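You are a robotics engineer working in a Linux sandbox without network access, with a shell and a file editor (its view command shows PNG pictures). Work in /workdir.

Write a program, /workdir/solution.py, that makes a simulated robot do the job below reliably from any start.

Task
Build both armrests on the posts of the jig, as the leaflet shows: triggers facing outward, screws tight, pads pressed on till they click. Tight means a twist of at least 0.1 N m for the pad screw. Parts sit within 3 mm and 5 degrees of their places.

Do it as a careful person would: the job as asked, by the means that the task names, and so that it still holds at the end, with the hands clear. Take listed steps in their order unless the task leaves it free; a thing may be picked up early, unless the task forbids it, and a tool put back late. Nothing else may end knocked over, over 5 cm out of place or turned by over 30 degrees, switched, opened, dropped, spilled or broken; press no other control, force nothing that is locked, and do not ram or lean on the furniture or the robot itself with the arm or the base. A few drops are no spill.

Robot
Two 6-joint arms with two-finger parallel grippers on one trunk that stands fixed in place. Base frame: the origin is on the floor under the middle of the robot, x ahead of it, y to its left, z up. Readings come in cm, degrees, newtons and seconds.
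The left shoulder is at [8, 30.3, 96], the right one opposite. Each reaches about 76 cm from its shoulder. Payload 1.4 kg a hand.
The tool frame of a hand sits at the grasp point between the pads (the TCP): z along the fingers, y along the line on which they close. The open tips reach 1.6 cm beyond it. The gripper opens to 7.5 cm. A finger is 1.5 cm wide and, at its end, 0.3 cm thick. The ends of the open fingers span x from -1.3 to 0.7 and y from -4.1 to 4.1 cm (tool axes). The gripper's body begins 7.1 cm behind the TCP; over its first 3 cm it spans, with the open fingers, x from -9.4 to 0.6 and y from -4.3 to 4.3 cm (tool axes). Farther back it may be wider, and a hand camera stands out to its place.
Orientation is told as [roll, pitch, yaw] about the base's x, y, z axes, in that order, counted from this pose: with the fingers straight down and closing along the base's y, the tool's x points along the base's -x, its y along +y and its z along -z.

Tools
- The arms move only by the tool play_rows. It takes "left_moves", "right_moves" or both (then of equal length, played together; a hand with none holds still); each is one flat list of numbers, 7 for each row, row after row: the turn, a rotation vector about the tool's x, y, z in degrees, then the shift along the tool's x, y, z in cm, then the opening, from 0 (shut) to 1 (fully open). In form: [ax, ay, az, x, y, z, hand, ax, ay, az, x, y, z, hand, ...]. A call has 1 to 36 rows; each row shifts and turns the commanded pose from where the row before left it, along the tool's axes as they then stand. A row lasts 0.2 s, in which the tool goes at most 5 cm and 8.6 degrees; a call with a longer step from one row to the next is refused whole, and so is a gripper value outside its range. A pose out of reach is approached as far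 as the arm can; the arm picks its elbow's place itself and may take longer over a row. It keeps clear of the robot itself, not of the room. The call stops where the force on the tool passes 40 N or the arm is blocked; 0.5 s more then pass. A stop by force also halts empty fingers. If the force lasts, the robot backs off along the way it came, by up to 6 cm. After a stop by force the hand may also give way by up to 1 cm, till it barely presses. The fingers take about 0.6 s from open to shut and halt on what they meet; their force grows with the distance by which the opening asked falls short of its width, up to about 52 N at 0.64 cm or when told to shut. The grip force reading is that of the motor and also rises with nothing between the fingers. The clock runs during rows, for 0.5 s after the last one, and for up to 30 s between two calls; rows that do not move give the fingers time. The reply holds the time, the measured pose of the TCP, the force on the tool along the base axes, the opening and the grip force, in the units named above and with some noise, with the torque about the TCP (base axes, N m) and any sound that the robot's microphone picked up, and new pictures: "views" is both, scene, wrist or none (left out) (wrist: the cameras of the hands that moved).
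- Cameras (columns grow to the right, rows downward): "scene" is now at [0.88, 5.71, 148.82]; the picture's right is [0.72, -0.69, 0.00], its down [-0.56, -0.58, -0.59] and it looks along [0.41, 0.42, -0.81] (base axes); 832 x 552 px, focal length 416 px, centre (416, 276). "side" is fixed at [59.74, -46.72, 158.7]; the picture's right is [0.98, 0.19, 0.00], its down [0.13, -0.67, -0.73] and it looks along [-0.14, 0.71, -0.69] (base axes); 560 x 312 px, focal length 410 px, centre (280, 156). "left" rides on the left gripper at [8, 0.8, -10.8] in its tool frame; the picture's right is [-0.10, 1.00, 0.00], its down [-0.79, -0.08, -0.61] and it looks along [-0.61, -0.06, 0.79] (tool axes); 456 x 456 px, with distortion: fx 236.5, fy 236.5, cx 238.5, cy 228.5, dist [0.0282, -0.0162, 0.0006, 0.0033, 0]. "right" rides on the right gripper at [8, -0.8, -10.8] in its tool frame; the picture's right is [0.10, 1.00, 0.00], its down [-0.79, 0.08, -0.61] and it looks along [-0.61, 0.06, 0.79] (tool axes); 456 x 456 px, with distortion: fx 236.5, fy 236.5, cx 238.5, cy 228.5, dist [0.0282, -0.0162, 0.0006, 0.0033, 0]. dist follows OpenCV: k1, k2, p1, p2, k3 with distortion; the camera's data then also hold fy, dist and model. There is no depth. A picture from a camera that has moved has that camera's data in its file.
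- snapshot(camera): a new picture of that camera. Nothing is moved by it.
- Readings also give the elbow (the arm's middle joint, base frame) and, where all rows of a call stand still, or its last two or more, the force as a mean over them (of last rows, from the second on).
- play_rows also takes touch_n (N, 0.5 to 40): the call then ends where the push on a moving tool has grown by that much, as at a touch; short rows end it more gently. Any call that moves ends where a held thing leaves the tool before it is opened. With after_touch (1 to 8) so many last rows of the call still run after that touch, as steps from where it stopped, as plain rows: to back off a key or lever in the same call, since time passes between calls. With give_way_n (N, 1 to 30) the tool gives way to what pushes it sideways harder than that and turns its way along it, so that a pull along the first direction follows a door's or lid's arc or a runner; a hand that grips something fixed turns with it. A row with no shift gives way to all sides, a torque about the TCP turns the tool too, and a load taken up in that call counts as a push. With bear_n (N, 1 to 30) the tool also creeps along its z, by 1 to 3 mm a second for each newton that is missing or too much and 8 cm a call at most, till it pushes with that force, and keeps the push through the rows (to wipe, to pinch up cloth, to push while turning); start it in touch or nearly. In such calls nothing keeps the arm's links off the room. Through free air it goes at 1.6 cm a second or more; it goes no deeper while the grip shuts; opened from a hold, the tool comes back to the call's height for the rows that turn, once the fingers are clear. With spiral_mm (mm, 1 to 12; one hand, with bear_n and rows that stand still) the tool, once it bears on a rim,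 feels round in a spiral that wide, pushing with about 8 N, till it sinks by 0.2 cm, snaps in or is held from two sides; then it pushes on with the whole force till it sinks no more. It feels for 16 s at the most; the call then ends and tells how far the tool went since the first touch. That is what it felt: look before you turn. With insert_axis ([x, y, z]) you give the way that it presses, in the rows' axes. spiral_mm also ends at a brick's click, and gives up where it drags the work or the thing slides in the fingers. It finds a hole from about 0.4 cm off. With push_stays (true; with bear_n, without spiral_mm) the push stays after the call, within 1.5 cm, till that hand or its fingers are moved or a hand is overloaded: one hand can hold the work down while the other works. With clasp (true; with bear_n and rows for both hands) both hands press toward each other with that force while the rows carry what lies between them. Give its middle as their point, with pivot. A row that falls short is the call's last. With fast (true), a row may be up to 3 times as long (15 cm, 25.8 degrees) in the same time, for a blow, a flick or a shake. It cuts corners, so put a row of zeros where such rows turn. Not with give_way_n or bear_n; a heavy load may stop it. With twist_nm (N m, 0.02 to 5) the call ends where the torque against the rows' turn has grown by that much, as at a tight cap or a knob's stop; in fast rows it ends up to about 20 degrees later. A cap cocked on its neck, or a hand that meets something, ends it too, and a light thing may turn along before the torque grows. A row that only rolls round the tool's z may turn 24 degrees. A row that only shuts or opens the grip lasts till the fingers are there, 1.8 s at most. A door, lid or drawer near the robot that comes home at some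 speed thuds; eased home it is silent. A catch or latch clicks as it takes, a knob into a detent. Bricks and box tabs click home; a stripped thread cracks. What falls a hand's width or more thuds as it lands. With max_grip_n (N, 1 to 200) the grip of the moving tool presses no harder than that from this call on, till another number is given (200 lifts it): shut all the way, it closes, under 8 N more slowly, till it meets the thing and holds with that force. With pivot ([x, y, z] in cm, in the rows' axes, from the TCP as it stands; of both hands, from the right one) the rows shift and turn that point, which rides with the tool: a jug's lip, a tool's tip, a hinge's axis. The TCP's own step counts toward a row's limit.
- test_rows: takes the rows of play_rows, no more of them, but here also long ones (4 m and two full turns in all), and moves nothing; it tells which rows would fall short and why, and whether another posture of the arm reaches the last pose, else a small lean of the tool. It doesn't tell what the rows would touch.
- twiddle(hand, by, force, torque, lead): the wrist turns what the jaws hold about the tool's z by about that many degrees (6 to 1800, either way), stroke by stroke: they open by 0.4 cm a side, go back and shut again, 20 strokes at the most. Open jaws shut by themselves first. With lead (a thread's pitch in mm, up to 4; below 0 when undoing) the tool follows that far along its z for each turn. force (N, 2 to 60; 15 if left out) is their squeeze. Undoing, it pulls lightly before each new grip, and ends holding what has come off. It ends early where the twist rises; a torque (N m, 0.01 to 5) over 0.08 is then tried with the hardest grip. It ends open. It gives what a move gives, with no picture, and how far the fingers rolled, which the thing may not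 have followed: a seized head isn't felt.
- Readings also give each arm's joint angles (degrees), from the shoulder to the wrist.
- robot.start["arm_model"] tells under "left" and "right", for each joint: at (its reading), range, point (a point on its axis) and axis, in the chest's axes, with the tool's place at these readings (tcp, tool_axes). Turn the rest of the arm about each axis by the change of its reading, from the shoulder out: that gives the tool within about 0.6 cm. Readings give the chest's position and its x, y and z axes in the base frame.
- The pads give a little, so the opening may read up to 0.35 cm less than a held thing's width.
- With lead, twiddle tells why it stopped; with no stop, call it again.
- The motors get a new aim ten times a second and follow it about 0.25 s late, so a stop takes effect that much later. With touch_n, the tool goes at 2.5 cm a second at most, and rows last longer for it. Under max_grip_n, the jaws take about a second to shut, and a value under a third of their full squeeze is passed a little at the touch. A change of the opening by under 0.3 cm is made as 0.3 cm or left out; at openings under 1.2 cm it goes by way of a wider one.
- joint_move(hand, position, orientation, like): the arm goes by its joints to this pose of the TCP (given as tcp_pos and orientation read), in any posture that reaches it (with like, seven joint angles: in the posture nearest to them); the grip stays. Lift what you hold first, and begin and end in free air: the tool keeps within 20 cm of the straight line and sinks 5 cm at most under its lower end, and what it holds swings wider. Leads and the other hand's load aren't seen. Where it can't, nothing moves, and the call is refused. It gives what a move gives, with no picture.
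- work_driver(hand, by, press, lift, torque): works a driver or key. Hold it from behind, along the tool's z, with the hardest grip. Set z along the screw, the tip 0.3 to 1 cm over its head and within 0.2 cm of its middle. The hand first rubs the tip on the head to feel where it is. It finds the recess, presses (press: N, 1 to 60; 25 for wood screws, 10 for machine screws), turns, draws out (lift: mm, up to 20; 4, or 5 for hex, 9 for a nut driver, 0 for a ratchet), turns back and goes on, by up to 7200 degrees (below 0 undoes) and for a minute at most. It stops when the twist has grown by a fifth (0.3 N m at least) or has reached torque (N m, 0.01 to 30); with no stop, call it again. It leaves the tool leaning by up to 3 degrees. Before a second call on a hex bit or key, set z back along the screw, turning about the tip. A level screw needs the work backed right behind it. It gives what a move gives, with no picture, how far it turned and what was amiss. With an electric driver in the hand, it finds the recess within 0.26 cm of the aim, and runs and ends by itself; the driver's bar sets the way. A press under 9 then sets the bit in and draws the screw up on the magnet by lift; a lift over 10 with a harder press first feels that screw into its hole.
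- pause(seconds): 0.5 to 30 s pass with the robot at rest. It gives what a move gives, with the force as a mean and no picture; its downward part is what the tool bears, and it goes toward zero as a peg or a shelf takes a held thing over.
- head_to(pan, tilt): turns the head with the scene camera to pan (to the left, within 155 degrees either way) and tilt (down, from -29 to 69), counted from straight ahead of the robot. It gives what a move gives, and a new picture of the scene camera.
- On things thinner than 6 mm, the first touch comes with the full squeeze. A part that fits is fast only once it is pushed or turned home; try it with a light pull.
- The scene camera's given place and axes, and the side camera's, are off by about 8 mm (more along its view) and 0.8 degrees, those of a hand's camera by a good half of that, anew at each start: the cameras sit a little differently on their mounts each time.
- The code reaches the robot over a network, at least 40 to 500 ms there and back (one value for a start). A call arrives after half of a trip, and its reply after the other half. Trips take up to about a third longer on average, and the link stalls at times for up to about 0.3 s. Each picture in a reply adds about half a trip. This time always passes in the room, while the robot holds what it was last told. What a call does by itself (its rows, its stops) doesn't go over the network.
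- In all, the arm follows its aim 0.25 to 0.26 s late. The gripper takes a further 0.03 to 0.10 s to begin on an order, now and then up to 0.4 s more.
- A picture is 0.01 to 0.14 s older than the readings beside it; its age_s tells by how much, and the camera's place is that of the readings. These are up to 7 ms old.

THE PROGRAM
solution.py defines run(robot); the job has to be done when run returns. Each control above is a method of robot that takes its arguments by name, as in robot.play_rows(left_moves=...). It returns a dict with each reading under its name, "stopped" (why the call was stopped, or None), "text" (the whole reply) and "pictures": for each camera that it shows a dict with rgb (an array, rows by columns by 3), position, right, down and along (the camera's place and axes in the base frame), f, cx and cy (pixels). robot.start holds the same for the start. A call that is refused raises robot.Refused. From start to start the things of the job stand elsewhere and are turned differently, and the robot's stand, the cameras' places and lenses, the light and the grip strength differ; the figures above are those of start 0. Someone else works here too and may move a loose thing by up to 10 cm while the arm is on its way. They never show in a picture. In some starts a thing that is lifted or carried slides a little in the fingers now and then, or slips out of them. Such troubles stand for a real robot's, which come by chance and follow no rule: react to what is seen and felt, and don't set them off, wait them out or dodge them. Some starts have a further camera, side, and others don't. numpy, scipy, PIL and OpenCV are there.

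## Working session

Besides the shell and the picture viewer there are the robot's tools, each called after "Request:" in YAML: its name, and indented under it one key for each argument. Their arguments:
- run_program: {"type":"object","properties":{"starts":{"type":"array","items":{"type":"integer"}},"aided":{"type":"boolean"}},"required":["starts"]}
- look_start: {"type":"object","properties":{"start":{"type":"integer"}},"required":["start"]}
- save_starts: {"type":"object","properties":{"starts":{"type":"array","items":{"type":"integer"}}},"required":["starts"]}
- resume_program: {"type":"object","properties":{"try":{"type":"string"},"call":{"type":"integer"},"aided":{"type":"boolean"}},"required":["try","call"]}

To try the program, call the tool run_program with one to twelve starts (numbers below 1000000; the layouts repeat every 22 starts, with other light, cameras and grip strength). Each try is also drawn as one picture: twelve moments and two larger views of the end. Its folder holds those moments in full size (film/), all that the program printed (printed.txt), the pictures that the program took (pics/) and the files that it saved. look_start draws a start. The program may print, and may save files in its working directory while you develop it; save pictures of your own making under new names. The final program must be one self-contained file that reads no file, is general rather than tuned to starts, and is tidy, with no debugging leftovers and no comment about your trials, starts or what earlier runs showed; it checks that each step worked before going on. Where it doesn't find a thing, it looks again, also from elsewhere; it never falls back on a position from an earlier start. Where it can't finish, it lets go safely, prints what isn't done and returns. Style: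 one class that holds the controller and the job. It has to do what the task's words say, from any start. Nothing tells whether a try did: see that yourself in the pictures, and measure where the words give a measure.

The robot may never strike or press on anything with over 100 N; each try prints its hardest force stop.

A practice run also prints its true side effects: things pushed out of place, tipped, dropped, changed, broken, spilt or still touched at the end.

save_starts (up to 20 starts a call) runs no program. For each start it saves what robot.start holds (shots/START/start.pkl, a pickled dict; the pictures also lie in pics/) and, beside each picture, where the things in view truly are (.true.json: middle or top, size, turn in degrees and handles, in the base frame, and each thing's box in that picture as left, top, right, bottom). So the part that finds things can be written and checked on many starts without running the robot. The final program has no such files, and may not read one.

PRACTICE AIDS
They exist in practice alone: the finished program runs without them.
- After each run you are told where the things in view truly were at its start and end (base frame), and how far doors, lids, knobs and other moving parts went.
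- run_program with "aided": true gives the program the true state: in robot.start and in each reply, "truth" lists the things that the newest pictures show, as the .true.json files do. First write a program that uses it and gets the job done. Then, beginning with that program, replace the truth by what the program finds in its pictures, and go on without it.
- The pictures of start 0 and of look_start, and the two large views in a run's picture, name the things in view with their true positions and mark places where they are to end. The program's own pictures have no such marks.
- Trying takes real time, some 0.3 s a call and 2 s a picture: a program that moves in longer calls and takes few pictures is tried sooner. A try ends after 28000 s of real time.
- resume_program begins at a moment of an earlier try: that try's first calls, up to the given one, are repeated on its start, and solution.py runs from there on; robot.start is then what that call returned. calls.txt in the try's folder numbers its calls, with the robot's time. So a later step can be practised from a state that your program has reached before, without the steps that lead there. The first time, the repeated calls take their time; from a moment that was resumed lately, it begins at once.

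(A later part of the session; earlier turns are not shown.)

```bash
cd /workdir; cat > t73.py <<'E'
from off2 import *
for s in (1,2,3,5,6,8,9,10,11,13,16):
    L=pickle.load(open('runs/054_start%d/log.pkl'%s,'rb'))
    for i,l in enumerate(L):
        if 'out of reach' in l[2].get('text',''):
            h='left' if 'left_moves' in l[1] else 'right'
            print(s,i,h,len(l[1][h+'_moves'])//7,fmt(L[i-1][3][h]['read']),fmt(l[3][h]['read']),[x for x in l[2]['text'].split('\n') if 'out of reach' in x][0][:200])
E
python3 t73.py; python3 -c "
import pickle
s=pickle.load(open('/workdir/shots/14/start.pkl','rb'));print([j['range'] for j in s['arm_model']['left']['joints']] if 'joints' in s['arm_model']['left'] else s['arm_model']['left'])"; grep -n -B2 -A32 "^def inverse" src/a_geo.py | cut -c1-160
```

```text
2 210 left 36 [-115 11 72 60 90 2.18] [62 39 93 33 118 68] left hand out of reach, approached as far as the arm can: row 34 (row 34: the arm would meet the robot's body; short by 1.1 cm and 1.0 degrees)
2 260 right 10 [46 16 133 8.25 110 42] [46 16 133 8.25 110 42] right hand out of reach, approached as far as the arm can: row 1 (row 1: the arm would meet the robot's body; short by 1.6 cm and 2.0 degrees)
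2 261 right 8 [46 16 133 8.25 110 42] [46 16 133 8.25 110 42] right hand out of reach, approached as far as the arm can: row 1 (row 1: the arm would meet the robot's body; short by 4.0 cm and 3.0 degrees)
2 262 right 8 [46 16 133 8.25 110 42] [46 16 133 8.25 110 42] right hand out of reach, approached as far as the arm can: row 1 (row 1: the arm would meet the robot's body; short by 4.1 cm and 3.0 degrees)
2 263 right 8 [46 16 133 8.25 110 42] [46 16 133 8.26 110 42] right hand out of reach, approached as far as the arm can: row 1 (row 1: the arm would meet the robot's body; short by 4.0 cm and 3.0 degrees)
2 264 right 8 [46 16 133 8.26 110 42] [46 16 133 8.26 110 42] right hand out of reach, approached as far as the arm can: row 1 (row 1: the arm would meet the robot's body; short by 3.9 cm and 3.0 degrees)
2 265 right 8 [46 16 133 8.26 110 42] [46 16 133 8.26 110 42] right hand out of reach, approached as far as the arm can: row 1 (row 1: the arm would meet the robot's body; short by 4.1 cm and 3.0 degrees)
2 266 right 8 [46 16 133 8.26 110 42] [46 16 133 8.26 110 42] right hand out of reach, approached as far as the arm can: row 1 (row 1: the arm would meet the robot's body; short by 4.2 cm and 3.0 degrees)
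2 267 right 8 [46 16 133 8.26 110 42] [46 16 133 8.26 110 42] right hand out of reach, approached as far as the arm can: row 1 (row 1: the arm would meet the robot's body; short by 4.0 cm and 3.0 degrees)
2 268 right 8 [46 16 133 8.26 110 42] [46 16 133 8.23 110 42] right hand out of reach, approached as far as the arm can: row 1 (row 1: the arm would meet the robot's body; short by 4.1 cm and 3.0 degrees)
2 269 right 8 [46 16 133 8.23 110 42] [46 16 133 8.17 110 42] right hand out of reach, approached as far as the arm can: row 1 (row 1: the arm would meet the robot's body; short by 4.0 cm and 3.0 degrees)
2 270 right 8 [46 16 133 8.17 110 42] [46 16 133 8.18 110 42] right hand out of reach, approached as far as the arm can: row 1 (row 1: the arm would meet the robot's body; short by 4.0 cm and 3.0 degrees)
2 272 right 8 [46 16 133 8.24 110 42] [46 16 133 8.24 110 42] right hand out of reach, approached as far as the arm can: row 1 (row 1: the arm would meet the robot's body; short by 0.5 cm and 3.0 degrees)
5 42 right 10 [18 5.19 148 11 90 3.50] [18 7.04 149 9.45 90 3.49] right hand out of reach, approached as far as the arm can: row 2 (row 2: the arm would meet the robot's body; short by 1.1 cm and 3.0 degrees)
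5 43 right 8 [18 7.04 149 9.45 90 3.49] [18 7.12 149 9.37 90 3.50] right hand out of reach, approached as far as the arm can: row 1 (row 1: the arm would meet the robot's body; short by 1.9 cm and 1.0 degrees)
5 44 right 8 [18 7.12 149 9.37 90 3.50] [18 7.13 149 9.36 90 3.51] right hand out of reach, approached as far as the arm can: row 1 (row 1: the arm would meet the robot's body; short by 1.9 cm and 1.0 degrees)
5 45 right 8 [18 7.13 149 9.36 90 3.51] [18 7.12 149 9.37 90 3.50] right hand out of reach, approached as far as the arm can: row 1 (row 1: the arm would meet the robot's body; short by 2.0 cm and 1.0 degrees)
5 46 right 8 [18 7.12 149 9.37 90 3.50] [18 7.09 149 9.39 90 3.49] right hand out of reach, approached as far as the arm can: row 1 (row 1: the arm would meet the robot's body; short by 1.9 cm and 1.0 degrees)
5 47 right 8 [18 7.09 149 9.39 90 3.49] [17 7.08 149 9.40 90 3.48] right hand out of reach, approached as far as the arm can: row 1 (row 1: the arm would meet the robot's body; short by 1.9 cm and 1.0 degrees)
5 48 right 8 [17 7.08 149 9.40 90 3.48] [17 7.08 149 9.40 90 3.48] right hand out of reach, approached as far as the arm can: row 1 (row 1: the arm would meet the robot's body; short by 1.8 cm and 1.0 degrees)
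5 49 right 8 [17 7.08 149 9.40 90 3.48] [17 7.09 149 9.39 90 3.53] right hand out of reach, approached as far as the arm can: row 1 (row 1: the arm would meet the robot's body; short by 1.9 cm and 1.0 degrees)
5 50 right 8 [17 7.09 149 9.39 90 3.53] [17 7.08 149 9.40 90 3.52] right hand out of reach, approached as far as the arm can: row 1 (row 1: the arm would meet the robot's body; short by 1.9 cm and 1.0 degrees)
5 51 right 8 [17 7.08 149 9.40 90 3.52] [17 7.10 149 9.38 90 3.52] right hand out of reach, approached as far as the arm can: row 1 (row 1: the arm would meet the robot's body; short by 1.8 cm and 1.0 degrees)
5 52 right 8 [17 7.10 149 9.38 90 3.52] [17 7.09 149 9.39 90 3.53] right hand out of reach, approached as far as the arm can: row 1 (row 1: the arm would meet the robot's body; short by 2.0 cm and 1.0 degrees)
5 53 right 6 [17 7.09 149 9.39 90 3.53] [17 7.11 149 9.42 90 3.52] right hand out of reach, approached as far as the arm can: row 1 (row 1: the arm would meet the robot's body; short by 1.1 cm and 2.0 degrees)
5 54 right 6 [17 7.11 149 9.42 90 3.52] [17 7.09 149 9.33 90 3.52] right hand out of reach, approached as far as the arm can: row 1 (row 1: the arm would meet the robot's body; short by 1.1 cm and 2.0 degrees)
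5 55 right 6 [17 7.09 149 9.33 90 3.52] [17 7.09 149 9.33 90 3.51] right hand out of reach, approached as far as the arm can: row 1 (row 1: the arm would meet the robot's body; short by 1.1 cm and 2.0 degrees)
5 56 right 6 [17 7.09 149 9.33 90 3.51] [17 7.06 149 9.35 90 3.52] right hand out of reach, approached as far as the arm can: row 1 (row 1: the arm would meet the robot's body; short by 1.2 cm and 2.0 degrees)
5 57 right 6 [17 7.06 149 9.35 90 3.52] [17 7.09 149 9.34 90 3.52] right hand out of reach, approached as far as the arm can: row 1 (row 1: the arm would meet the robot's body; short by 1.1 cm and 2.0 degrees)
5 58 right 6 [17 7.09 149 9.34 90 3.52] [17 7.08 149 9.34 90 3.53] right hand out of reach, approached as far as the arm can: row 1 (row 1: the arm would meet the robot's body; short by 1.1 cm and 2.0 degrees)
5 59 right 6 [17 7.08 149 9.34 90 3.53] [17 7.08 149 9.35 90 3.52] right hand out of reach, approached as far as the arm can: row 1 (row 1: the arm would meet the robot's body; short by 1.1 cm and 2.0 degrees)
5 561 left 14 [37 12 104 26 78 -108] [61 22 117 30 96 -56] left hand out of reach, approached as far as the arm can: row 7 (row 7: the arm would meet the robot's body; short by 1.7 cm and 3.0 degrees)
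5 565 left 26 [19 54 81 72 73 28] [67 42 95 62 116 -40] left hand out of reach, approached as far as the arm can: row 18 (row 18: the arm would meet the robot's body; short by 0.7 cm and 5.0 degrees)
8 493 left 10 [65 46 72 54 122 -74] [75 56 77 56 123 -67] left hand out of reach, approached as far as the arm can: row 4 (row 4: the arm would meet the robot's body; short by 0.6 cm and 1.0 degrees)
10 67 right 10 [22 47 87 31 101 29] [16 10 150 3.09 87 -11] right hand out of reach, approached as far as the arm can: row 7 (row 7: the arm would meet the robot's body; short by 0.4 cm and 1.0 degrees)
13 415 left 8 [71 47 105 18 125 -101] [71 47 105 18 125 -101] left hand out of reach, approached as far as the arm can: row 1 (row 1: the arm would meet the robot's body; short by 0.4 cm and 1.0 degrees)
13 502 left 15 [56 60 62 69 87 -2.59] [70 56 79 65 113 -33] left hand out of reach, approached as far as the arm can: row 8 (row 8: the arm would meet the robot's body; short by 0.5 cm and 8.0 degrees)
13 507 left 23 [31 44 87 67 98 46] [66 41 106 50 117 -40] left hand out of reach, approached as far as the arm can: row 16 (row 16: the arm would meet the robot's body; short by 0.3 cm and 2.0 degrees)
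13 536 left 21 [14 47 30 80 59 -67] [70 37 95 42 108 -35] left hand out of reach, approached as far as the arm can: row 15 (row 15: the arm would meet the robot's body; short by 1.0 cm and 1.0 degrees)
16 133 right 18 [25 38 107 55 92 -1.87] [71 44 84 61 110 -50] right hand out of reach, approached as far as the arm can: row 14 (row 14: the arm would meet the robot's body; short by 3.0 cm and 2.0 degrees)
16 186 right 17 [28 37 109 54 93 -5.51] [70 47 84 59 110 -51] right hand out of reach, approached as far as the arm can: row 13 (row 13: the arm would meet the robot's body; short by 0.6 cm and 0.0 degrees)
16 503 left 10 [-2.09 4.84 148 13 90 -2.61] [-2.18 7.83 149 9.71 90 -2.60] left hand out of reach, approached as far as the arm can: row 2 (row 2: the arm would meet the robot's body; short by 0.7 cm and 2.0 degrees)
16 504 left 8 [-2.18 7.83 149 9.71 90 -2.60] [-2.17 7.84 149 9.74 90 -2.60] left hand out of reach, approached as far as the arm can: row 1 (row 1: the arm would meet the robot's body; short by 1.6 cm and 2.0 degrees)
16 505 left 8 [-2.17 7.84 149 9.74 90 -2.60] [-2.17 7.87 149 9.72 90 -2.60] left hand out of reach, approached as far as the arm can: row 1 (row 1: the arm would meet the robot's body; short by 1.7 cm and 2.0 degrees)
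16 506 left 8 [-2.17 7.87 149 9.72 90 -2.60] [-2.18 7.86 149 9.73 90 -2.60] left hand out of reach, approached as far as the arm can: row 1 (row 1: the arm would meet the robot's body; short by 1.6 cm and 2.0 degrees)
16 507 left 8 [-2.18 7.86 149 9.73 90 -2.60] [-2.19 7.86 149 9.73 90 -2.61] left hand out of reach, approached as far as the arm can: row 1 (row 1: the arm would meet the robot's body; short by 1.6 cm and 2.0 degrees)
16 508 left 8 [-2.19 7.86 149 9.73 90 -2.61] [-2.19 7.85 149 9.74 90 -2.61] left hand out of reach, approached as far as the arm can: row 1 (row 1: the arm would meet the robot's body; short by 1.6 cm and 2.0 degrees)
16 509 left 8 [-2.19 7.85 149 9.74 90 -2.61] [-2.19 7.86 149 9.73 90 -2.61] left hand out of reach, approached as far as the arm can: row 1 (row 1: the arm would meet the robot's body; short by 1.6 cm and 2.0 degrees)
16 510 left 8 [-2.19 7.86 149 9.73 90 -2.61] [-2.19 7.86 149 9.73 90 -2.61] left hand out of reach, approached as far as the arm can: row 1 (row 1: the arm would meet the robot's body; short by 1.7 cm and 2.0 degrees)
16 511 left 8 [-2.19 7.86 149 9.73 90 -2.61] [-2.19 7.86 149 9.73 90 -2.61] left hand out of reach, approached as far as the arm can: row 1 (row 1: the arm would meet the robot's body; short by 1.6 cm and 2.0 degrees)
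16 512 left 8 [-2.19 7.86 149 9.73 90 -2.61] [-2.19 7.88 149 9.72 90 -2.61] left hand out of reach, approached as far as the arm can: row 1 (row 1: the arm would meet the robot's body; short by 1.6 cm and 2.0 degrees)
16 513 left 8 [-2.19 7.88 149 9.72 90 -2.61] [-2.21 7.94 149 9.67 90 -2.62] left hand out of reach, approached as far as the arm can: row 1 (row 1: the arm would meet the robot's body; short by 1.6 cm and 2.0 degrees)
16 514 left 6 [-2.21 7.94 149 9.67 90 -2.62] [-2.21 7.94 149 9.67 90 -2.62] left hand out of reach, approached as far as the arm can: row 1 (row 1: the arm would meet the robot's body; short by 1.0 cm and 2.0 degrees)
16 515 left 6 [-2.21 7.94 149 9.67 90 -2.62] [-2.21 7.94 149 9.67 90 -2.62] left hand out of reach, approached as far as the arm can: row 1 (row 1: the arm would meet the robot's body; short by 1.0 cm and 2.0 degrees)
16 516 left 6 [-2.21 7.94 149 9.67 90 -2.62] [-2.22 7.93 149 9.63 90 -2.63] left hand out of reach, approached as far as the arm can: row 1 (row 1: the arm would meet the robot's body; short by 1.0 cm and 2.0 degrees)
16 517 left 6 [-2.22 7.93 149 9.63 90 -2.63] [-2.22 7.93 149 9.63 90 -2.63] left hand out of reach, approached as far as the arm can: row 1 (row 1: the arm would meet the robot's body; short by 0.9 cm and 2.0 degrees)
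16 518 left 6 [-2.22 7.93 149 9.63 90 -2.63] [-2.22 7.94 149 9.66 90 -2.63] left hand out of reach, approached as far as the arm can: row 1 (row 1: the arm would meet the robot's body; short by 1.0 cm and 2.0 degrees)
16 519 left 6 [-2.22 7.94 149 9.66 90 -2.63] [-2.22 7.94 149 9.66 90 -2.63] left hand out of reach, approached as far as the arm can: row 1 (row 1: the arm would meet the robot's body; short by 1.0 cm and 2.0 degrees)
16 520 left 6 [-2.22 7.94 149 9.66 90 -2.63] [-2.22 7.94 149 9.67 90 -2.63] left hand out of reach, approached as far as the arm can: row 1 (row 1: the arm would meet the robot's body; short by 1.0 cm and 2.0 degrees)
{'at': [-38.5, 4.45, 0.0, 96.42, 78.72, 90.58, -38.24], 'range': [[-148.0, 173.0], [-88.0, 118.0], [0.0, 0.0], [2.0, 175.0], [-88.0, 88.0], [2.0, 178.0], [-118.0, 118.0]], 'point': [[6.0, 30.0, -4.09], [7.57, 31.24, 0.0], [7.57, 31.24, 0.0], [9.17, 32.52, 26.32], [28.88, 48.2, 27.6], [32.02, 50.69, 20.22], [28.92, 48.28, 16.67]], 'axis': [[0.0, 0.0, -1.0], [-0.6225, 0.7826, 0.0], [0.0, 0.0, 0.0], [-0.6225, 0.7826, 0.0], [-0.6225, 0.7826, 0.0], [0.7826, 0.6225, 0.0073], [0.0006, -0.0125, 0.9999]], 'slides': [False, False, False, False, False, False, False], 'tcp': [24.51, 48.42, 3.57], 'tool_axes': [[-1.0, -0.0045, 0.0006], [-0.0045, 0.9999, 0.0125], [-0.0006, 0.0125, -0.9999]]}
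119-
120-
121:def inverse(arm, tool):
122-    """Joint angles for tool poses (..., 4, 4); nan where the arm is too short."""
123-    side, tool = arm.side, inv(arm.base) @ tool
124-    wrist = apply(tool, [-4.4, 0, -16.63])
125-    heading = np.degrees(np.arctan2(wrist[..., 1], wrist[..., 0]))
126-    local = rot(Z, -heading) @ tool
127-    pitch = np.degrees(np.arctan2(local[..., 0, 2], local[..., 2, 2])) % 360
128-    lean = -np.degrees(np.arcsin(np.clip(local[..., 1, 2], -1, 1)))
129-    roll = yaw_of(rot(X, -lean) @ rot(Y, -pitch) @ local)
130-    out = np.hypot(wrist[..., 0], wrist[..., 1]) - 2 - 7.4 * np.sin(np.radians(pitch))
131-    up = wrist[..., 2] - 7.4 * np.cos(np.radians(pitch))
132-    upper, fore = 26.4, np.hypot(6, 24.5)
133-    cosine = (out ** 2 + up ** 2 - upper ** 2 - fore ** 2) / (2 * upper * fore)
134-    bend = np.arccos(np.where(abs(cosine) <= 1, cosine, np.nan))
135-    shoulder = np.degrees(np.arctan2(out, up) - np.arctan2(fore * np.sin(bend), upper + fore * np.cos(bend)))
136-    elbow = np.degrees(bend + np.arctan2(6, 24.5))
137-    return np.stack([-side * heading, shoulder, elbow, pitch - shoulder - elbow, 90 - side * lean, -side * roll], -1)
138-
139-
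140-def joint_torques(arm, q, point, force):
141-    """Torques (N m) at the joints from a force at a point of the tool."""
142-    spots = apply(forward(arm, q + NUDGES), point)
143-    return (spots[1:] - spots[0]) @ force / np.radians(1)
144-
145-
146-def joint_room(q):
147-    """Degrees left to the nearest joint limit or to the straight elbow; negative if out of reach."""
148-    room = np.minimum(q - LIMITS[:, 0], LIMITS[:, 1] - q) - [0, 0, 8, 0, 0, 0]
149-    return np.nan_to_num(room.min(-1), nan=-99)
150-
151-
152-def beads(a, b, count, radius):
153-    return np.c_[np.linspace(a, b, count), np.full(count, radius)]
```

```bash
cd /workdir; cat > t74.py <<'E'
from off2 import *
D,_=loadrun('054_start1','setup');a=Record(side=1,base=shift(6,30,96))
for q in ([62,39,93,33,118,68],[46,16,133,8.25,110,42],[18,7.1,149,9.4,90,3.5],[61,22,117,30,96,-56],[67,42,95,62,116,-40],[75,56,77,56,123,-67],[16,10,150,3.1,87,-11],[71,47,105,18,125,-101],[70,56,79,65,113,-33],[66,41,106,50,117,-40],[70,37,95,42,108,-35],[71,44,84,61,110,-50],[-2.2,7.9,149,9.7,90,-2.6]):
    h,l=D.body(a,np.array(q,float),3);s=np.vstack([h,l[4:]]);k=np.argmin(s[:,0]-s[:,3]);P=link_poses(a,np.array(q,float))
    print(q,'min',fmt(s[k]),k-len(h),'tcp',fmt(P[3][:3,3]),'wrist',fmt(P[2][:3,3]))
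E
python3 t74.py
```

```text
[62, 39, 93, 33, 118, 68] min [18 7.99 118 4.20] 0 tcp [31 -8.16 81] wrist [25 -6.06 105]
[46, 16, 133, 8.25, 110, 42] min [17 19 121 4.20] 0 tcp [31 8.06 80] wrist [25 11 103]
[18, 7.1, 149, 9.4, 90, 3.5] min [17 26 121 4.20] 0 tcp [27 23 78] wrist [26 24 102]
[61, 22, 117, 30, 96, -56] min [15 14 121 4.20] 0 tcp [27 2.36 82] wrist [22 1.58 106]
[67, 42, 95, 62, 116, -40] min [16 6.02 116 4.20] 0 tcp [27 5.58 83] wrist [22 -7.52 102]
[75, 56, 77, 56, 123, -67] min [14 0.81 112 4.20] 0 tcp [29 -6.58 80] wrist [18 -14 98]
[16, 10, 150, 3.1, 87, -11] min [18 27 120 4.20] 0 tcp [29 24 77] wrist [26 24 101]
[71, 47, 105, 18, 125, -101] min [15 3.90 113 4.20] 0 tcp [32 -5.60 77] wrist [18 -6.03 95]
[70, 56, 79, 65, 113, -33] min [16 1.57 111 4.20] 0 tcp [26 0.52 78] wrist [22 -13 98]
[66, 41, 106, 50, 117, -40] min [16 6.53 115 4.20] 0 tcp [27 8.19 80] wrist [21 -4.44 99]
[70, 37, 95, 42, 108, -35] min [14 7.25 118 4.20] 0 tcp [26 -3.95 82] wrist [20 -7.69 105]
[71, 44, 84, 61, 110, -50] min [15 4.88 116 4.20] 0 tcp [26 -2.22 83] wrist [20 -11 105]
[-2.2, 7.9, 149, 9.7, 90, -2.6] min [18 30 120 4.20] 0 tcp [28 31 78] wrist [27 31 102]
```

```bash
cd /workdir; sed -i 's/s=np.vstack(\[h,l\[4:\]\])/s=h/; s/,.tcp.,fmt(P\[3\]\[:3,3\]),.wrist.,fmt(P\[2\]\[:3,3\]))/,"cam",fmt(h[-1]),"wr",fmt(l[-3:,:3]))/' t74.py; python3 t74.py
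```

```text
[62, 39, 93, 33, 118, 68] min [17 -9.22 87 1.90] -1 cam [17 -9.22 87 1.90] wr [25 -6.06 105 26 -6.97 101 26 -7.75 97]
[46, 16, 133, 8.25, 110, 42] min [18 7.68 86 1.90] -2 cam [18 8.88 86 1.90] wr [25 11 103 26 9.44 100 27 8.49 97]
[18, 7.1, 149, 9.4, 90, 3.5] min [16 25 87 1.90] -2 cam [16 26 87 1.90] wr [26 24 102 27 23 98 27 23 95]
[61, 22, 117, 30, 96, -56] min [19 -2.94 89 1.10] -15 cam [30 11 94 1.90] wr [22 1.58 106 22 0.91 102 22 0.35 99]
[67, 42, 95, 62, 116, -40] min [21 -5.69 96 3.40] -9 cam [27 7.09 98 1.90] wr [22 -7.52 102 21 -6.32 98 21 -5.30 95]
[75, 56, 77, 56, 123, -67] min [17 -13 92 3.40] -9 cam [29 -5.96 95 1.90] wr [18 -14 98 18 -14 94 18 -13 91]
[16, 10, 150, 3.1, 87, -11] min [18 28 86 1.90] -2 cam [18 29 86 1.90] wr [26 24 101 27 24 97 28 24 94]
[71, 47, 105, 18, 125, -101] min [18 -7.29 89 3.40] -9 cam [32 -5.28 92 1.90] wr [18 -6.03 95 19 -6.69 91 19 -7.25 88]
[70, 56, 79, 65, 113, -33] min [20 -11 91 3.40] -9 cam [25 2.51 93 1.90] wr [22 -13 98 21 -11 94 21 -10 91]
[66, 41, 106, 50, 117, -40] min [20 -2.83 92 3.40] -9 cam [26 10 94 1.90] wr [21 -4.44 99 21 -3.37 95 20 -2.46 92]
[70, 37, 95, 42, 108, -35] min [20 -8.43 99 3.40] -9 cam [25 4.19 95 1.90] wr [20 -7.69 105 20 -8.08 101 20 -8.42 98]
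[71, 44, 84, 61, 110, -50] min [19 -10 98 3.40] -9 cam [28 1.37 98 1.90] wr [20 -11 105 20 -10 101 20 -9.88 97]
[-2.2, 7.9, 149, 9.7, 90, -2.6] min [17 30 87 1.90] -2 cam [17 32 87 1.90] wr [27 31 102 28 31 98 28 31 95]
```

```bash
cd /workdir; cat > exp_body.py <<'E'
from devb import *
import re
def run(robot):
    D=Dev(robot);D.things=[];D.park(*D.arms.values());out=[];r=np.random.default_rng(robot.start['time_s'].__hash__()+int(robot.start['left_tcp_pos'][0]*100))
    for a in D.arms.values():
        D.travel(a,np.array([20,20,90,50,90,0.]));n=0
        while n<150:
            q1=r.uniform([-20,-10,50,-60,40,-115],[100,80,165,85,140,115]);h,_=D.body(a,q1,4);T=forward(a,q1)
            if not(5<(h[:,0]-h[:,3]).min()<16 and (h[:,2]-h[:,3]).min()>73 and T[2,3]<105 and T[2,2]<-0.2): continue
            q0=q1+(np.array([20,25,80,40,90,q1[5]])-q1)*0.6
            if (D.body(a,q0,4)[0][:,0]).min()<24: continue
            Q=np.vstack([np.linspace(a.read,q0,9),np.linspace(q0,q1,29)[1:]]);P=forward(a.nominal,Q);S=to_step(inv(P[:-1])@P[1:])
            try: d=robot.test_rows(**{a.name+'_moves':[float(v) for s in S for v in(*s[3:],*s[:3],1.0)]})
            except robot.Refused as e: print(e);continue
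            n+=1;out.append((a.name,Q,d['text']))
        D.park(a)
    pickle.dump(out,open('body.pkl','wb'));print(out[0][2][:600])
E
echo "import sys;sys.path.insert(0,'/workdir')
from exp_body import run" > solution.py
```

```text
(no output)
```

Request:
run_program:
  starts: [1]
  aided: true

```text
start 1: the program ran to its end; ended at 97 s after 306 calls; force stops 0; side effects: none; picture: runs/055_start1/film.png
truly, at the start (base frame, cm): arm column middle [64.3, 12.9, 78.2], turned -157.0 degrees; height trigger middle [50.9, 15.8, 74.8], turned 174.0 degrees; trigger spring middle [35.8, -6.5, 74.9], turned 57.0 degrees; pad plate middle [44.5, 26.0, 74.5], turned -63.0 degrees; arm column middle [32.7, -29.2, 78.2], turned 54.0 degrees; height trigger middle [35.0, 5.6, 74.8], turned 13.0 degrees; trigger spring middle [47.3, -16.8, 74.9], turned -21.0 degrees; pad plate middle [53.0, -24.6, 74.5], turned 108.0 degrees; pad screw middle [64.0, -23.2, 74.4], turned 13.0 degrees; pad screw middle [37.7, -15.6, 74.4], turned -73.0 degrees; arm pad middle [58.5, 40.8, 75.4], turned 92.0 degrees; pad screw middle [43.5, 13.0, 74.4], turned 89.0 degrees; pad screw middle [49.9, 11.4, 74.4], turned 55.0 degrees; arm pad middle [45.2, -41.6, 75.4], turned 79.0 degrees; electric cross screwdriver middle [70.0, -18.8, 89.9], turned -90.0 degrees; cross screwdriver middle [70.0, -27.3, 84.1], turned -90.0 degrees
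truly, at the end (base frame, cm): arm column middle [64.3, 12.9, 78.2], turned -157.0 degrees; height trigger middle [50.9, 15.8, 74.8], turned 174.0 degrees; trigger spring middle [35.8, -6.5, 74.9], turned 57.0 degrees; pad plate middle [44.5, 26.0, 74.5], turned -63.0 degrees; arm column middle [32.7, -29.2, 78.2], turned 54.0 degrees; height trigger middle [35.0, 5.6, 74.8], turned 13.0 degrees; trigger spring middle [47.3, -16.8, 74.9], turned -21.0 degrees; pad plate middle [53.0, -24.6, 74.5], turned 108.0 degrees; pad screw middle [37.7, -15.6, 74.4], turned -73.0 degrees; arm pad middle [58.5, 40.8, 75.4], turned 92.0 degrees; pad screw middle [43.5, 13.0, 74.4], turned 89.0 degrees; pad screw middle [49.9, 11.4, 74.4], turned 55.0 degrees; arm pad middle [45.2, -41.6, 75.4], turned 79.0 degrees
left hand would fall short: row 35, 36 (row 35: the arm would meet the robot's body; short by 1.0 cm and 1.0 degrees; no clear posture reaches the last pose from here)
```

```bash
cd /workdir; echo "import sys;sys.path.insert(0,'/workdir')
from full import run" > solution.py; cat > t75.py <<'E'
from off2 import *
import re,collections
D,_=loadrun('054_start1','setup')
out=pickle.load(open('runs/055_start1/body.pkl','rb'));B=[];why=collections.Counter();free=[]
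for n,Q,t in out:
    m=re.search(r'\(row (\d+): ([^;)]*)',t);why[m and m.group(2)]+=1
    if m and 'body' in m.group(2) and int(m.group(1))>9: B.append(Q[int(m.group(1))])
    if not m: free.append(Q[-1])
print(why,len(B));B=np.array(B);a=Record(side=1,base=shift(6,30,96))
h,l=D.body(a,B,7.5);nf=2*len(FINGER)
x=(h[...,0]-h[...,3]);k=x.argmin(1);m=x.min(1)
grp=np.where(k<nf,'finger',np.where(k<nf+16,'palm',np.where(k<nf+19,'motor',np.where(k>=h.shape[1]-2,'cam','other'))))
for g in set(grp): print(g,(grp==g).sum(),np.percentile(m[grp==g],[0,10,50,90,100]))
print('wrist',np.percentile((l[:,-2:,0]-4.2).min(1),[0,10,50,90,100]))
s=h[np.arange(len(B)),k];o=np.argsort(-m)[:12]
for i in o: print(grp[i],fmt(s[i]),fmt(B[i]))
hf,_=D.body(a,np.array(free),7.5);kf=(hf[...,0]-hf[...,3]).argmin(1);print('free',fmt(hf[np.arange(len(hf)),kf][:14]))
E
python3 t75.py
```

```text
Counter({None: 150, "the arm would meet the robot's body": 147, 'the arm would meet the other arm': 3}) 147
cam 56 [ 7.34  9.56 13.11 15.17 15.48]
other 2 [13.85 13.96 14.41 14.85 14.96]
palm 1 [14.89 14.89 14.89 14.89 14.89]
motor 18 [ 7.15 10.48 13.9  14.7  15.31]
finger 70 [ 7.38 11.38 15.4  15.95 16.28]
wrist [ 6.68 13.16 21.15 25.83 28.23]
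finger [16 4.50 78 0.00] [59 46 107 62 105 -26]
finger [16 26 89 0.00] [8.87 24 132 64 102 -92]
finger [16 27 84 0.00] [18 24 127 67 79 -82]
finger [16 23 84 0.00] [28 18 142 37 100 -102]
finger [16 14 83 0.00] [40 16 140 36 99 -60]
finger [16 31 84 0.00] [5.91 20 145 38 119 -101]
finger [16 25 83 0.00] [-8.14 35 127 62 62 18]
finger [16 36 81 0.00] [0.84 18 139 48 120 69]
finger [16 22 85 0.00] [40 24 121 66 89 -44]
finger [16 19 79 0.00] [21 22 135 43 57 -74]
finger [16 5.24 83 0.00] [58 19 135 24 106 -48]
finger [16 9.59 80 0.00] [44 41 107 61 55 -77]
free [11 -0.92 99 0.00 17 -0.27 107 3.40 8.63 -9.08 109 3.40 9.80 -4.42 109 1.90 14 8.78 100 3.40 9.47 -6.46 104 1.90 14 -6.72 105 0.00 15 8.19 102 3.40 13 -12 98 1.90 12 4.54 97 1.90 11 7.09 98 0.00 12 -17 107 3.40 15 30 109 1.90 17 8.49 93 3.40]
```

```bash
cd /workdir; cat > t76.py <<'E'
from off2 import *
import re
D,_=loadrun('054_start1','setup')
for s,i in ((2,210),(5,561),(5,565),(8,493),(10,67),(13,502),(13,507),(13,536),(16,133),(16,186)):
    L=pickle.load(open('runs/054_start%d/log.pkl'%s,'rb'));l=L[i];h='left' if 'left_moves' in l[1] else 'right';a=D.arms[h].nominal
    row=int(re.search(r'\(row (\d+)',l[2]['text']).group(1));T=forward(a,L[i-1][3][h]['aim']);M=np.reshape(l[1][h+'_moves'],(-1,7));r=[]
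    for k,m in enumerate(M):
        T=T@from_step(np.r_[m[3:6],m[:3]]);q=inverse(a,T);hb,lk=D.body(a,q,7.5);x=hb[:,0]-hb[:,3]
        if k==row-1: r+=['fail',fmt(q),fmt(hb[x.argmin()]),'elbow',fmt(link_poses(a,q)[1][:3,3])]
    print(s,i,*r,'end',fmt(q),l[2]['stopped'])
E
python3 t76.py
```

```text
2 210 fail [63 41 91 35 119 70] [17 -10 86 1.90] elbow [15 13 116] end [63 41 91 35 119 70] None
5 561 fail [64 23 119 31 98 -51] [15 -2.06 86 0.00] elbow [12 19 120] end [64 23 119 31 98 -50] None
5 565 fail [70 40 97 60 118 -43] [19 -5.82 96 3.40] elbow [13 12 116] end [70 47 99 57 118 -43] None
8 493 fail [-105 nan nan nan 87 -4.28] [nan nan nan 0.00] elbow [nan nan nan] end [-105 nan nan nan 88 -3.91] None
10 67 fail [16 2.65 150 9.70 86 -12] [17 -29 88 1.90] elbow [9.09 -29 122] end [16 3.33 150 10 86 -11] None
13 502 fail [73 54 83 64 119 -39] [18 -10 91 3.40] elbow [13 7.69 111] end [73 55 83 64 120 -40] None
13 507 fail [66 40 108 49 118 -42] [20 -2.31 92 3.40] elbow [14 13 116] end [67 41 109 49 118 -43] None
13 536 fail [70 39 96 42 108 -34] [20 -8.34 97 3.40] elbow [12 12 116] end [70 38 95 42 108 -35] None
16 133 fail [71 48 84 58 110 -51] [15 7.96 83 0.00] elbow [13 -9.73 114] end [70 48 85 57 110 -51] None
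16 186 fail [71 48 84 58 110 -51] [15 7.95 83 0.00] elbow [13 -9.59 114] end [71 49 84 57 110 -50] None
```

```bash
cd /workdir; python3 - <<'E'
from ed import *
sub('a_geo.py','ARM = [beads(','''BULK = np.vstack([PALM] + [beads([x, -y, z], [x, y, z], 2, 0) for x, y, z in ((0.7, 4.1, 1.6), (0.7, 6, -5.1), (-9.4, 6, -5.1))])
ARM = [beads(''')
sub('c_motion.py','''        gap = np.minimum(gap, box_gap(hand, [shift(4, 0, -60)], [np.array([18, 38, 41])]))
''','''        commanded = place_beads(forward(arm.nominal, q - arm.offset), BULK)
        gap = np.minimum(gap, box_gap(commanded, [shift(4, 0, -60)], [np.array([20.7, 38, 41])]))
''')
E
grep -h -B2 "TROUBLE.*no longer" runs/054_start{2,3,5,9,6}/notes.txt | grep -v TROUBLE | cut -c1-140
cat > mo.py <<'E'
import sys,glob,cv2
from vis0 import tile
# mo.py cols size run:call ...
F=[f for a in sys.argv[3:] for f in sorted(glob.glob('runs/%s/o%03d_*.jpg'%(a.split(':')[0].replace('_','_start'),int(a.split(':')[1]))))]
tile([cv2.resize(cv2.imread(f),(int(sys.argv[2]),)*2,interpolation=cv2.INTER_AREA) for f in F],int(sys.argv[1]),labels=[f.split('/')[1][9:]+' '+f.split('/')[-1][1:-4] for f in F])
import shutil;shutil.copy('v/a.png','v/b.png')
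E
python3 mo.py 5 280 054_2:96 054_3:145 054_5:185 054_9:245 054_6:647
```

```text
95 MOVE trigger [38 -1.10] right 3.08 (-1, 'trigger') False [38 37 112 5.66 70 -35] [24 43 74 33 102 20]
96 pre-grasp [0.10] [-0.11 -0.11 -0.00] [-0.02 -0.00 -0.02 -0.00 -0.00 -0.00]
--
144 MOVE trigger [40 51] left 2.48 (-1, 'trigger') False [-33 34 116 10 70 -43] [15 43 74 36 97 12]
145 pre-grasp [0.10] [0.74 0.15 0.01] [0.06 -0.02 0.02 -0.01 0.02 0.03]
--
182 MOVE trigger [37 -14] left 2.95 (1, 'trigger') False [54 49 90 6.12 80 -14] [30 44 73 31 107 26]
185 pre-grasp [0.35] [-0.01 0.05 0.00] [0.01 -0.00 0.02 -0.00 0.01 0.01]
--
244 MOVE spring [56 -26] right 3.20 (-1, 'spring') False [4.56 39 113 -12 89 -0.70] [13 43 75 23 79 -13]
245 pre-grasp [0.00 0.00] [0.05 -0.08 0.00] [0.00 0.00 0.00 -0.00 0.00 0.00]
--
645 NARROW left [25 63 32 58 85 -99] [24 72 39 33 109 24]
647 pre-grasp [0.46 0.32] [-0.43 0.21 -0.01] [-0.05 -0.01 -0.03 0.00 -0.02 0.02]
```

View /workdir/v/b.png

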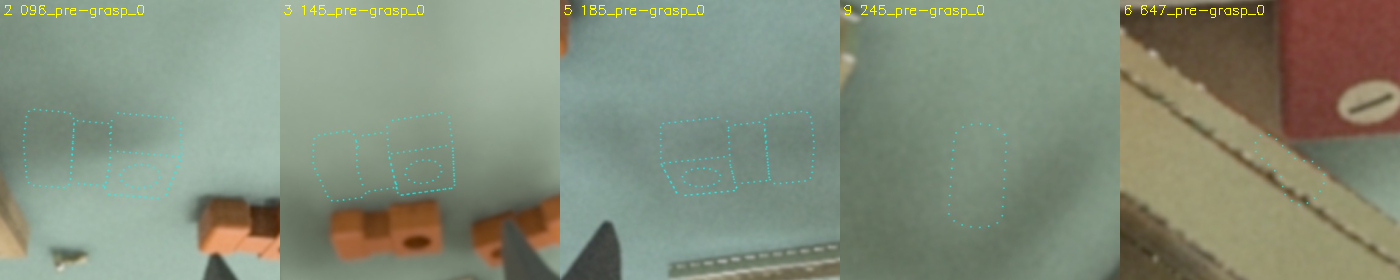

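```bash
cd /workdir; grep "^21[0-9] MOVE" runs/054_start2/notes.txt; ./hv.sh 054_start2 212 254; grep -E "^2[2-5][0-9] (measured|insp)" runs/054_start2/notes.txt | cut -c1-100; ls runs/054_start2/o2[2-5]* | sed 's/.*\///' | tr '\n' ' '
```

```text
214 MOVE spring [66 9.57] left 2.46 (1, 'spring') False [17 65 60 15 85 -5.02] [27 40 82 19 88 -1.79]
222 gripped [-.09 .04 .00 .26 .08 -.03] 1.08 23.80; 
234 [-.14 -.26 1.35] [-1.49 -.52 1.39]; 237 [-.01 -.03 .96] [-.16 -.37 -.29]; 241 [-.02 .01 .94] [.47 1.90 -.33]; 247 [-.08 -.15 1.66] [.27 -1.97 -1.26]; 248 probed [.02 .10 .58]; 
250 down [.02 .08 .48]; 
227 measured [25 0.64 15 0.60 0.00 0.00 35 0.74] [0.26 0.01 0.10 0.28 0.52 -0.45] [0.05 0.00 0.02 0.
234 measured [24 0.88 14 0.64 0.00 0.00 34 0.74] [-0.16 0.00 0.21 0.73 -0.76 -0.88] [0.02 0.04 0.01 
237 measured [26 0.85 15 0.87 0.00 0.00 35 0.74] [0.17 -0.01 0.18 -0.22 0.11 -0.00] [-0.03 0.00 0.01
241 measured [28 0.75 17 0.76 0.00 0.00 35 0.77] [0.13 -0.01 0.29 0.44 2.03 -0.35] [0.04 -0.00 -0.01
247 measured [30 0.53 17 0.41 0.00 0.00 37 0.76] [0.09 -0.02 0.02 -0.97 -1.81 1.11] [-0.03 -0.04 0.0
254 inspected [13 0.85 10 0.60] [-0.11 0.06 -0.21 -0.63 0.52 -0.14]
o227_measured_0.jpg o227_measured_1.jpg o234_measured_0.jpg o234_measured_1.jpg o237_measured_0.jpg o237_measured_1.jpg o241_measured_0.jpg o241_measured_1.jpg o247_measured_0.jpg o247_measured_1.jpg o254_inspected_0.jpg o254_inspected_1.jpg o258_pre-grasp_0.jpg 
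```

```bash
cd /workdir; python3 mo.py 6 250 054_2:227 054_2:234 054_2:237 054_2:241 054_2:247 054_2:254; python3 tr.py 054_start2 0254 1 spring 227 250
```

```text
228 8 [-0.22 -0.13 2.12] dq  aim-q [-0.17 0.14 0.41 -0.03 -0.10 -0.04] 
229 8 [0.05 0.09 1.38] dq [-0.05 -0.04 1.62 -1.25 0.55 0.58] aim-q [0.01 0.12 -0.12 -0.26 -0.03 -0.05] 
230 8 [-0.17 -0.25 1.59] dq [0.12 0.05 -0.00 -0.96 0.12 0.12] aim-q [-0.11 0.07 -0.07 0.55 -0.11 -0.03] 
231 8 [0.01 0.04 1.41] dq [-0.06 0.02 -0.06 0.87 0.10 0.11] aim-q [-0.05 0.05 -0.01 -0.32 0.04 0.08] 
232 8 [-0.02 -0.01 1.43] dq [0.00 -0.03 0.03 -0.18 0.01 0.12] aim-q [-0.06 0.08 -0.04 -0.08 0.03 -0.02] V
235 8 [0.00 -0.01 1.20] dq [-0.04 -0.02 0.04 0.64 -0.58 -2.01] aim-q [-0.02 0.10 -0.08 0.00 0.09 0.21] V
238 8 [0.02 0.05 1.19] dq [0.08 0.00 -0.72 1.09 0.03 0.29] aim-q [-0.09 0.10 -0.46 0.31 -0.04 -0.11] 
239 8 [-0.02 -0.02 1.28] dq [-0.08 -0.01 -0.09 -0.09 -0.05 -0.20] aim-q [-0.01 0.11 -0.05 -0.12 0.03 0.04] V
242 8 [0.01 0.03 1.59] dq [-0.00 -1.49 1.62 -1.40 -0.06 -0.41] aim-q [-0.01 0.22 -0.04 -0.26 -0.02 -0.09] 
243 8 [-0.10 -0.17 1.72] dq [0.02 0.00 -0.02 -0.51 -0.06 -0.11] aim-q [-0.03 0.13 -0.00 0.19 -0.00 -0.08] 
244 8 [-0.04 -0.16 1.70] dq [0.02 -0.01 0.00 0.10 0.07 -0.29] aim-q [-0.04 0.13 -0.01 0.11 -0.08 0.18] 
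245 8 [-0.05 -0.10 1.71] dq [0.05 -0.02 -0.05 0.17 -0.11 0.10] aim-q [-0.09 0.15 0.04 -0.06 0.01 0.12] V
248 6 [0.02 0.10 0.58] dq [-0.08 1.19 -0.10 0.28 -0.10 0.03] aim-q [-0.01 -0.13 0.14 -0.30 0.10 -0.01] 
249 6 [0.03 0.08 0.55] dq [-0.03 0.03 0.02 -0.05 0.02 -0.05] aim-q [0.02 0.17 0.12 -0.24 0.08 0.04] 
250 6 [0.02 0.08 0.48] dq [0.10 0.10 -0.00 -0.03 0.03 0.04] aim-q [-0.08 0.28 0.13 -0.21 0.06 0.01] 
```

View /workdir/v/b.png

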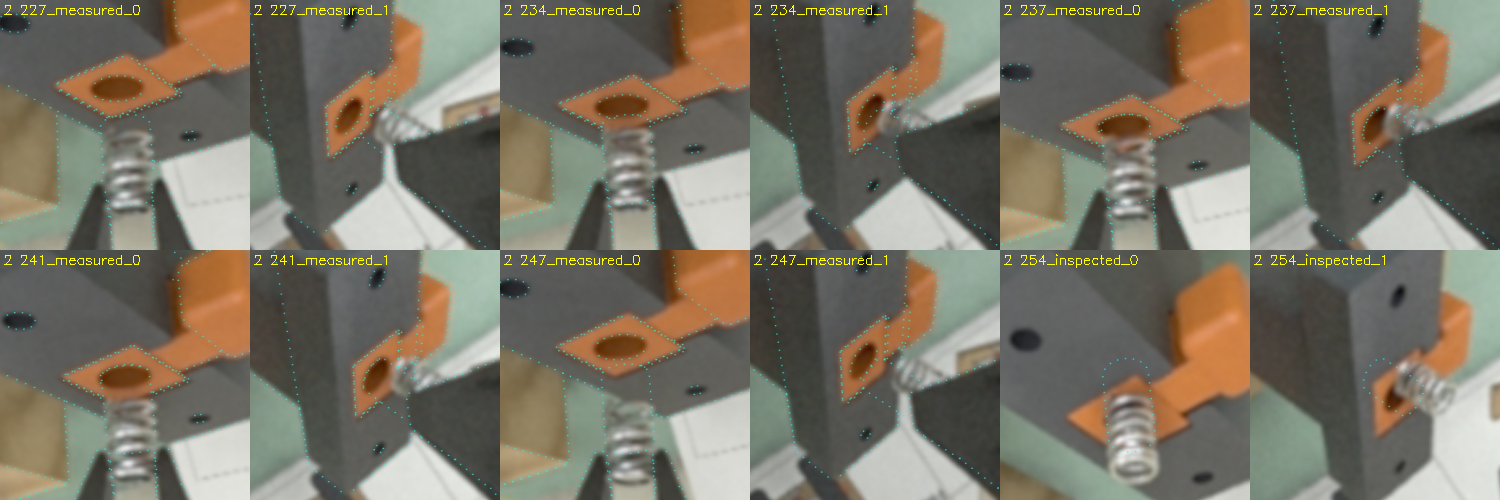

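```bash
cd /workdir; sed -n '136,250p' src/b3_vision.py | cut -c1-175; grep -n "_DOUBT =" src/*.py | cut -c1-150; grep -n "'spring'\|'screw'" -A1 src/b2_models.py | cut -c1-200
```

```text
def edge_profiles(image, uv, normals, reach):
    """Edge strength along each normal, in steps of half a pixel from -reach to reach."""
    offsets = np.arange(-2 * reach - 1, 2 * reach + 2) / 2
    lines = uv[:, None] + normals[:, None] * offsets[:, None]
    across = normals[:, None, ::-1] * [1, -1]
    colours = sum(cv2.remap(image, (lines + side * across).astype(np.float32), None, cv2.INTER_LINEAR,
                            borderMode=cv2.BORDER_REPLICATE) for side in (-0.8, 0, 0.8)) / 3
    change = colours[:, 2:] - colours[:, :-2]
    return 4 * abs(change) if image.ndim == 2 else norm(change) / (colours.mean((1, 2))[:, None] + 30)


def edge_strength(view, item, uv, normals, reach):
    """Shiny things go by their tint where they lie on the mat, and elsewhere by their outermost edge."""
    if item.kind not in SHINY:
        return edge_profiles(view.image, uv, normals, reach)
    if world(item)[2, 3] < TABLE + 0.62 and item.loose:
        return edge_profiles(view.tint, uv, normals, reach)
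    wide = edge_profiles(view.image, uv, normals, reach + 3)
    peaks = np.where((wide >= np.roll(wide, 1, 1)) & (wide >= np.roll(wide, -1, 1)), wide, 0)
    outer = np.max([np.roll(peaks, -k, 1) for k in range(3, 7)], 0)
    return (wide * np.where(outer > np.maximum(0.05, 0.3 * wide), 0.15, 1))[:, 6:-6]


def find_edges(view, item, uv, normals, reach, slide):
    """Offsets along the normals to the nearest clear edges, and their weights. Slide lets the outline move as a whole first."""
    strength = edge_strength(view, item, uv, normals, reach + slide)
    offsets = np.arange(strength.shape[1]) / 2 - reach - slide
    clear = np.minimum(strength, 0.08 + 0.15 * strength)
    rows, expected = np.arange(len(uv)), np.zeros(len(uv))
    if slide:
        moves = np.array([m for m in itertools.product(np.arange(-slide, slide + 0.5), repeat=2) if np.hypot(*m) <= slide])
        scores = clear[rows, np.rint(2 * (moves @ normals.T + reach + slide)).astype(int)].mean(1)
        expected = normals @ moves[(scores * (1 - 0.1 * norm(moves) / slide)).argmax()]
    peak = (strength[:, 1:-1] >= strength[:, :-2]) & (strength[:, 1:-1] >= strength[:, 2:])
    distance = (offsets[1:-1] - expected[:, None]) / reach
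    score = peak * clear[:, 1:-1] * np.exp(-1.4 * distance ** 2) * (abs(distance) <= 1)
    k = score.argmax(1) + 1
    a, b, c = strength[rows, k - 1], strength[rows, k], strength[rows, k + 1]
    found = offsets[k] + 0.5 * np.clip((a - c) / (2 * (a - 2 * b + c) - 1e-9), -0.5, 0.5)
    return found, np.where(score.max(1) > 0, np.clip((b - 0.02) / 0.08, 0, 1), 0)


def edge_slopes(view, spots, normals):
    """For points on an outline, how many pixels it moves along its normal for each cm that the point moves."""
    eye = world(view.camera)
    seen = apply(inv(eye), spots)
    return np.c_[normals, -(normals * seen[:, :2]).sum(1) / seen[:, 2]] * view.focal[0] / seen[:, 2:] @ eye[:3, :3].T


def information(view, item, others):
    """How well a view tells the shifts and turns of a body, along the body's own axes."""
    points, normals, _, _ = outline_points(view, item, others)
    slopes = edge_slopes(view, apply(world(item), points), normals) @ world(item)[:3, :3]
    jacobian = np.c_[slopes, np.radians(np.cross(points, slopes))]
    jacobian -= jacobian.sum(0) / (len(points) + 6)
    return jacobian.T @ jacobian / (0.4 + len(points) / 100)


def step_slopes(view, item, points, normals, free):
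    """For points on a body's outline, how many pixels it moves along its normal with each step of the free bodies."""
    spots = apply(world(item), points)
    slope, columns = edge_slopes(view, spots, normals), [np.zeros((len(spots), 0))]
    for b in free:
        sign, frame = (b in lineage(item)) - (b in lineage(view.camera)), world(b)
        columns += [sign * slope @ frame[:3, :3], sign * np.radians(np.cross(spots - frame[:3, 3], slope)) @ frame[:3, :3]]
    return np.hstack(columns)


def search(sightings, others, free, spread=2.0, reach=16, count=120):
    """Let the outlines snap to edges from many first guesses at the free bodies' steps, and keep the best outcome."""
    sigma, slopes, profiles, shares = np.concatenate([b.sigma for b in free]), [], [], []
    for view, item in sightings:
        points, normals, uv, _ = outline_points(view, item, others)
        if len(uv):
            slopes.append(step_slopes(view, item, points, normals, free) * sigma)
            profiles.append(edge_strength(view, item, uv, normals, reach))
            shares.append(np.full(len(uv), 1 / np.sqrt(1 + len(uv) / 50)))
    if not slopes:
        return
    slopes, strength, shares = np.vstack(slopes), np.vstack(profiles), np.concatenate(shares)
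    peaks = (strength >= np.roll(strength, 1, 1)) * (strength >= np.roll(strength, -1, 1)) * np.clip((strength - 0.02) / 0.08, 0, 0.85 + strength)
    offsets, rows = np.arange(strength.shape[1]) / 2 - reach, np.arange(len(slopes))
    steps = np.random.default_rng(0).normal(size=(count, len(sigma))) * np.linspace(0, 1.5 * spread, count)[:, None]
    for width in (5, 4, 3, 2, 2, 1.5, 1.5):
        lures = peaks[:, None] * np.float32(np.exp(-1.4 * ((offsets - offsets[:, None]) / width) ** 2))
        at = np.rint(2 * (steps @ slopes.T + reach)).astype(int).clip(0, len(offsets) - 1)
        found, weights = offsets[lures.argmax(2)[rows, at]], lures.max(2)[rows, at] * shares
        scores = weights.sum(1) - 5 * np.log(1 + (steps ** 2).sum(1) / 5)
        weighted = slopes.T * weights[:, None]
        steps = np.linalg.solve(weighted @ slopes + np.eye(len(sigma)) / spread, weighted @ found[..., None])[..., 0]
    for b, step in zip(free, (steps[scores.argmax()] * sigma).reshape(-1, 6)):
        b.step = b.step + step


def fit(sightings, others, reaches=(4, 3, 2, 2), slide=0):
    """Move the free bodies till the outlines of each (view, body) pair lie on edges. Leaves each one's covariance.

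    Returns for each pair how many outline points are in view and the share of them that lies on an edge."""
    free = []
    for view, item in sightings:
        free += [b for b in lineage(view.camera) + lineage(item) if b.sigma is not None and b not in free]
    prior = np.concatenate([np.broadcast_to(b.sigma, 6) for b in free] + [np.zeros(0)]) ** -2.0
    for stage, reach in enumerate(reaches):
        measured = []
        for view, item in sightings:
            points, normals, uv, _ = outline_points(view, item, others)
            found, weights = find_edges(view, item, uv, normals, reach, slide * (stage == 0)) if len(uv) else (np.zeros(0),) * 2
            measured.append((points, normals, (uv * normals).sum(1) + found, weights))
        for repeat in range(3):
            normal_matrix = np.diag(prior)
            pull = prior * np.concatenate([b.step for b in free] + [np.zeros(0)])
            results = []
            for (view, item), (points, normals, targets, weights) in zip(sightings, measured):
                miss = (project(view, apply(world(item), points)) * normals).sum(1) - targets
                jacobian = step_slopes(view, item, points, normals, free)
src/a_geo.py:95:CALIBRATION_DOUBT = np.r_[2, 2, 1, np.tile([1.5, 0.5, 0.7, 2.7, 1.7, 2, 0.2, 0.2, 0.3, 0.4, 0.4, 0.05,
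src/a_geo.py:97:HAND_DOUBT = [0.12, 0.12, 0.12, 0.25, 0.25, 0.25]
src/a_geo.py:98:GRIP_DOUBT = [0.15, 0.06, 0.15, 2.5, 3, 2.5]
src/a_geo.py:99:SEAT_DOUBT = [0.05, 0.05, 0.05, 0.4, 0.4, 0.4]
58:SHINY = ('spring', 'screw')
59-MODELS = {
--
69:    'spring': [piece(rod(0, 0, 0, 1.82, 0.59))],
70-    'plate': [piece(prism(-1.98, 1.98, -7, 7, 0, 0.2)), piece(prism(-1.98, -1.78, -7, 7, 0, 1.08)), piece(prism(1.78, 1.98, -7, 7, 0, 1.08)),
--
72:    'screw': [piece(rod(0, 0, 0, 0.32, 0.47), disc(0, 0, 0.44, 0.2), outline='rim'),
73-              piece(rod(0, 0, -1.25, 0, 0.245), disc(0, 0, -1.4, 0.13), outline='rim')],
```

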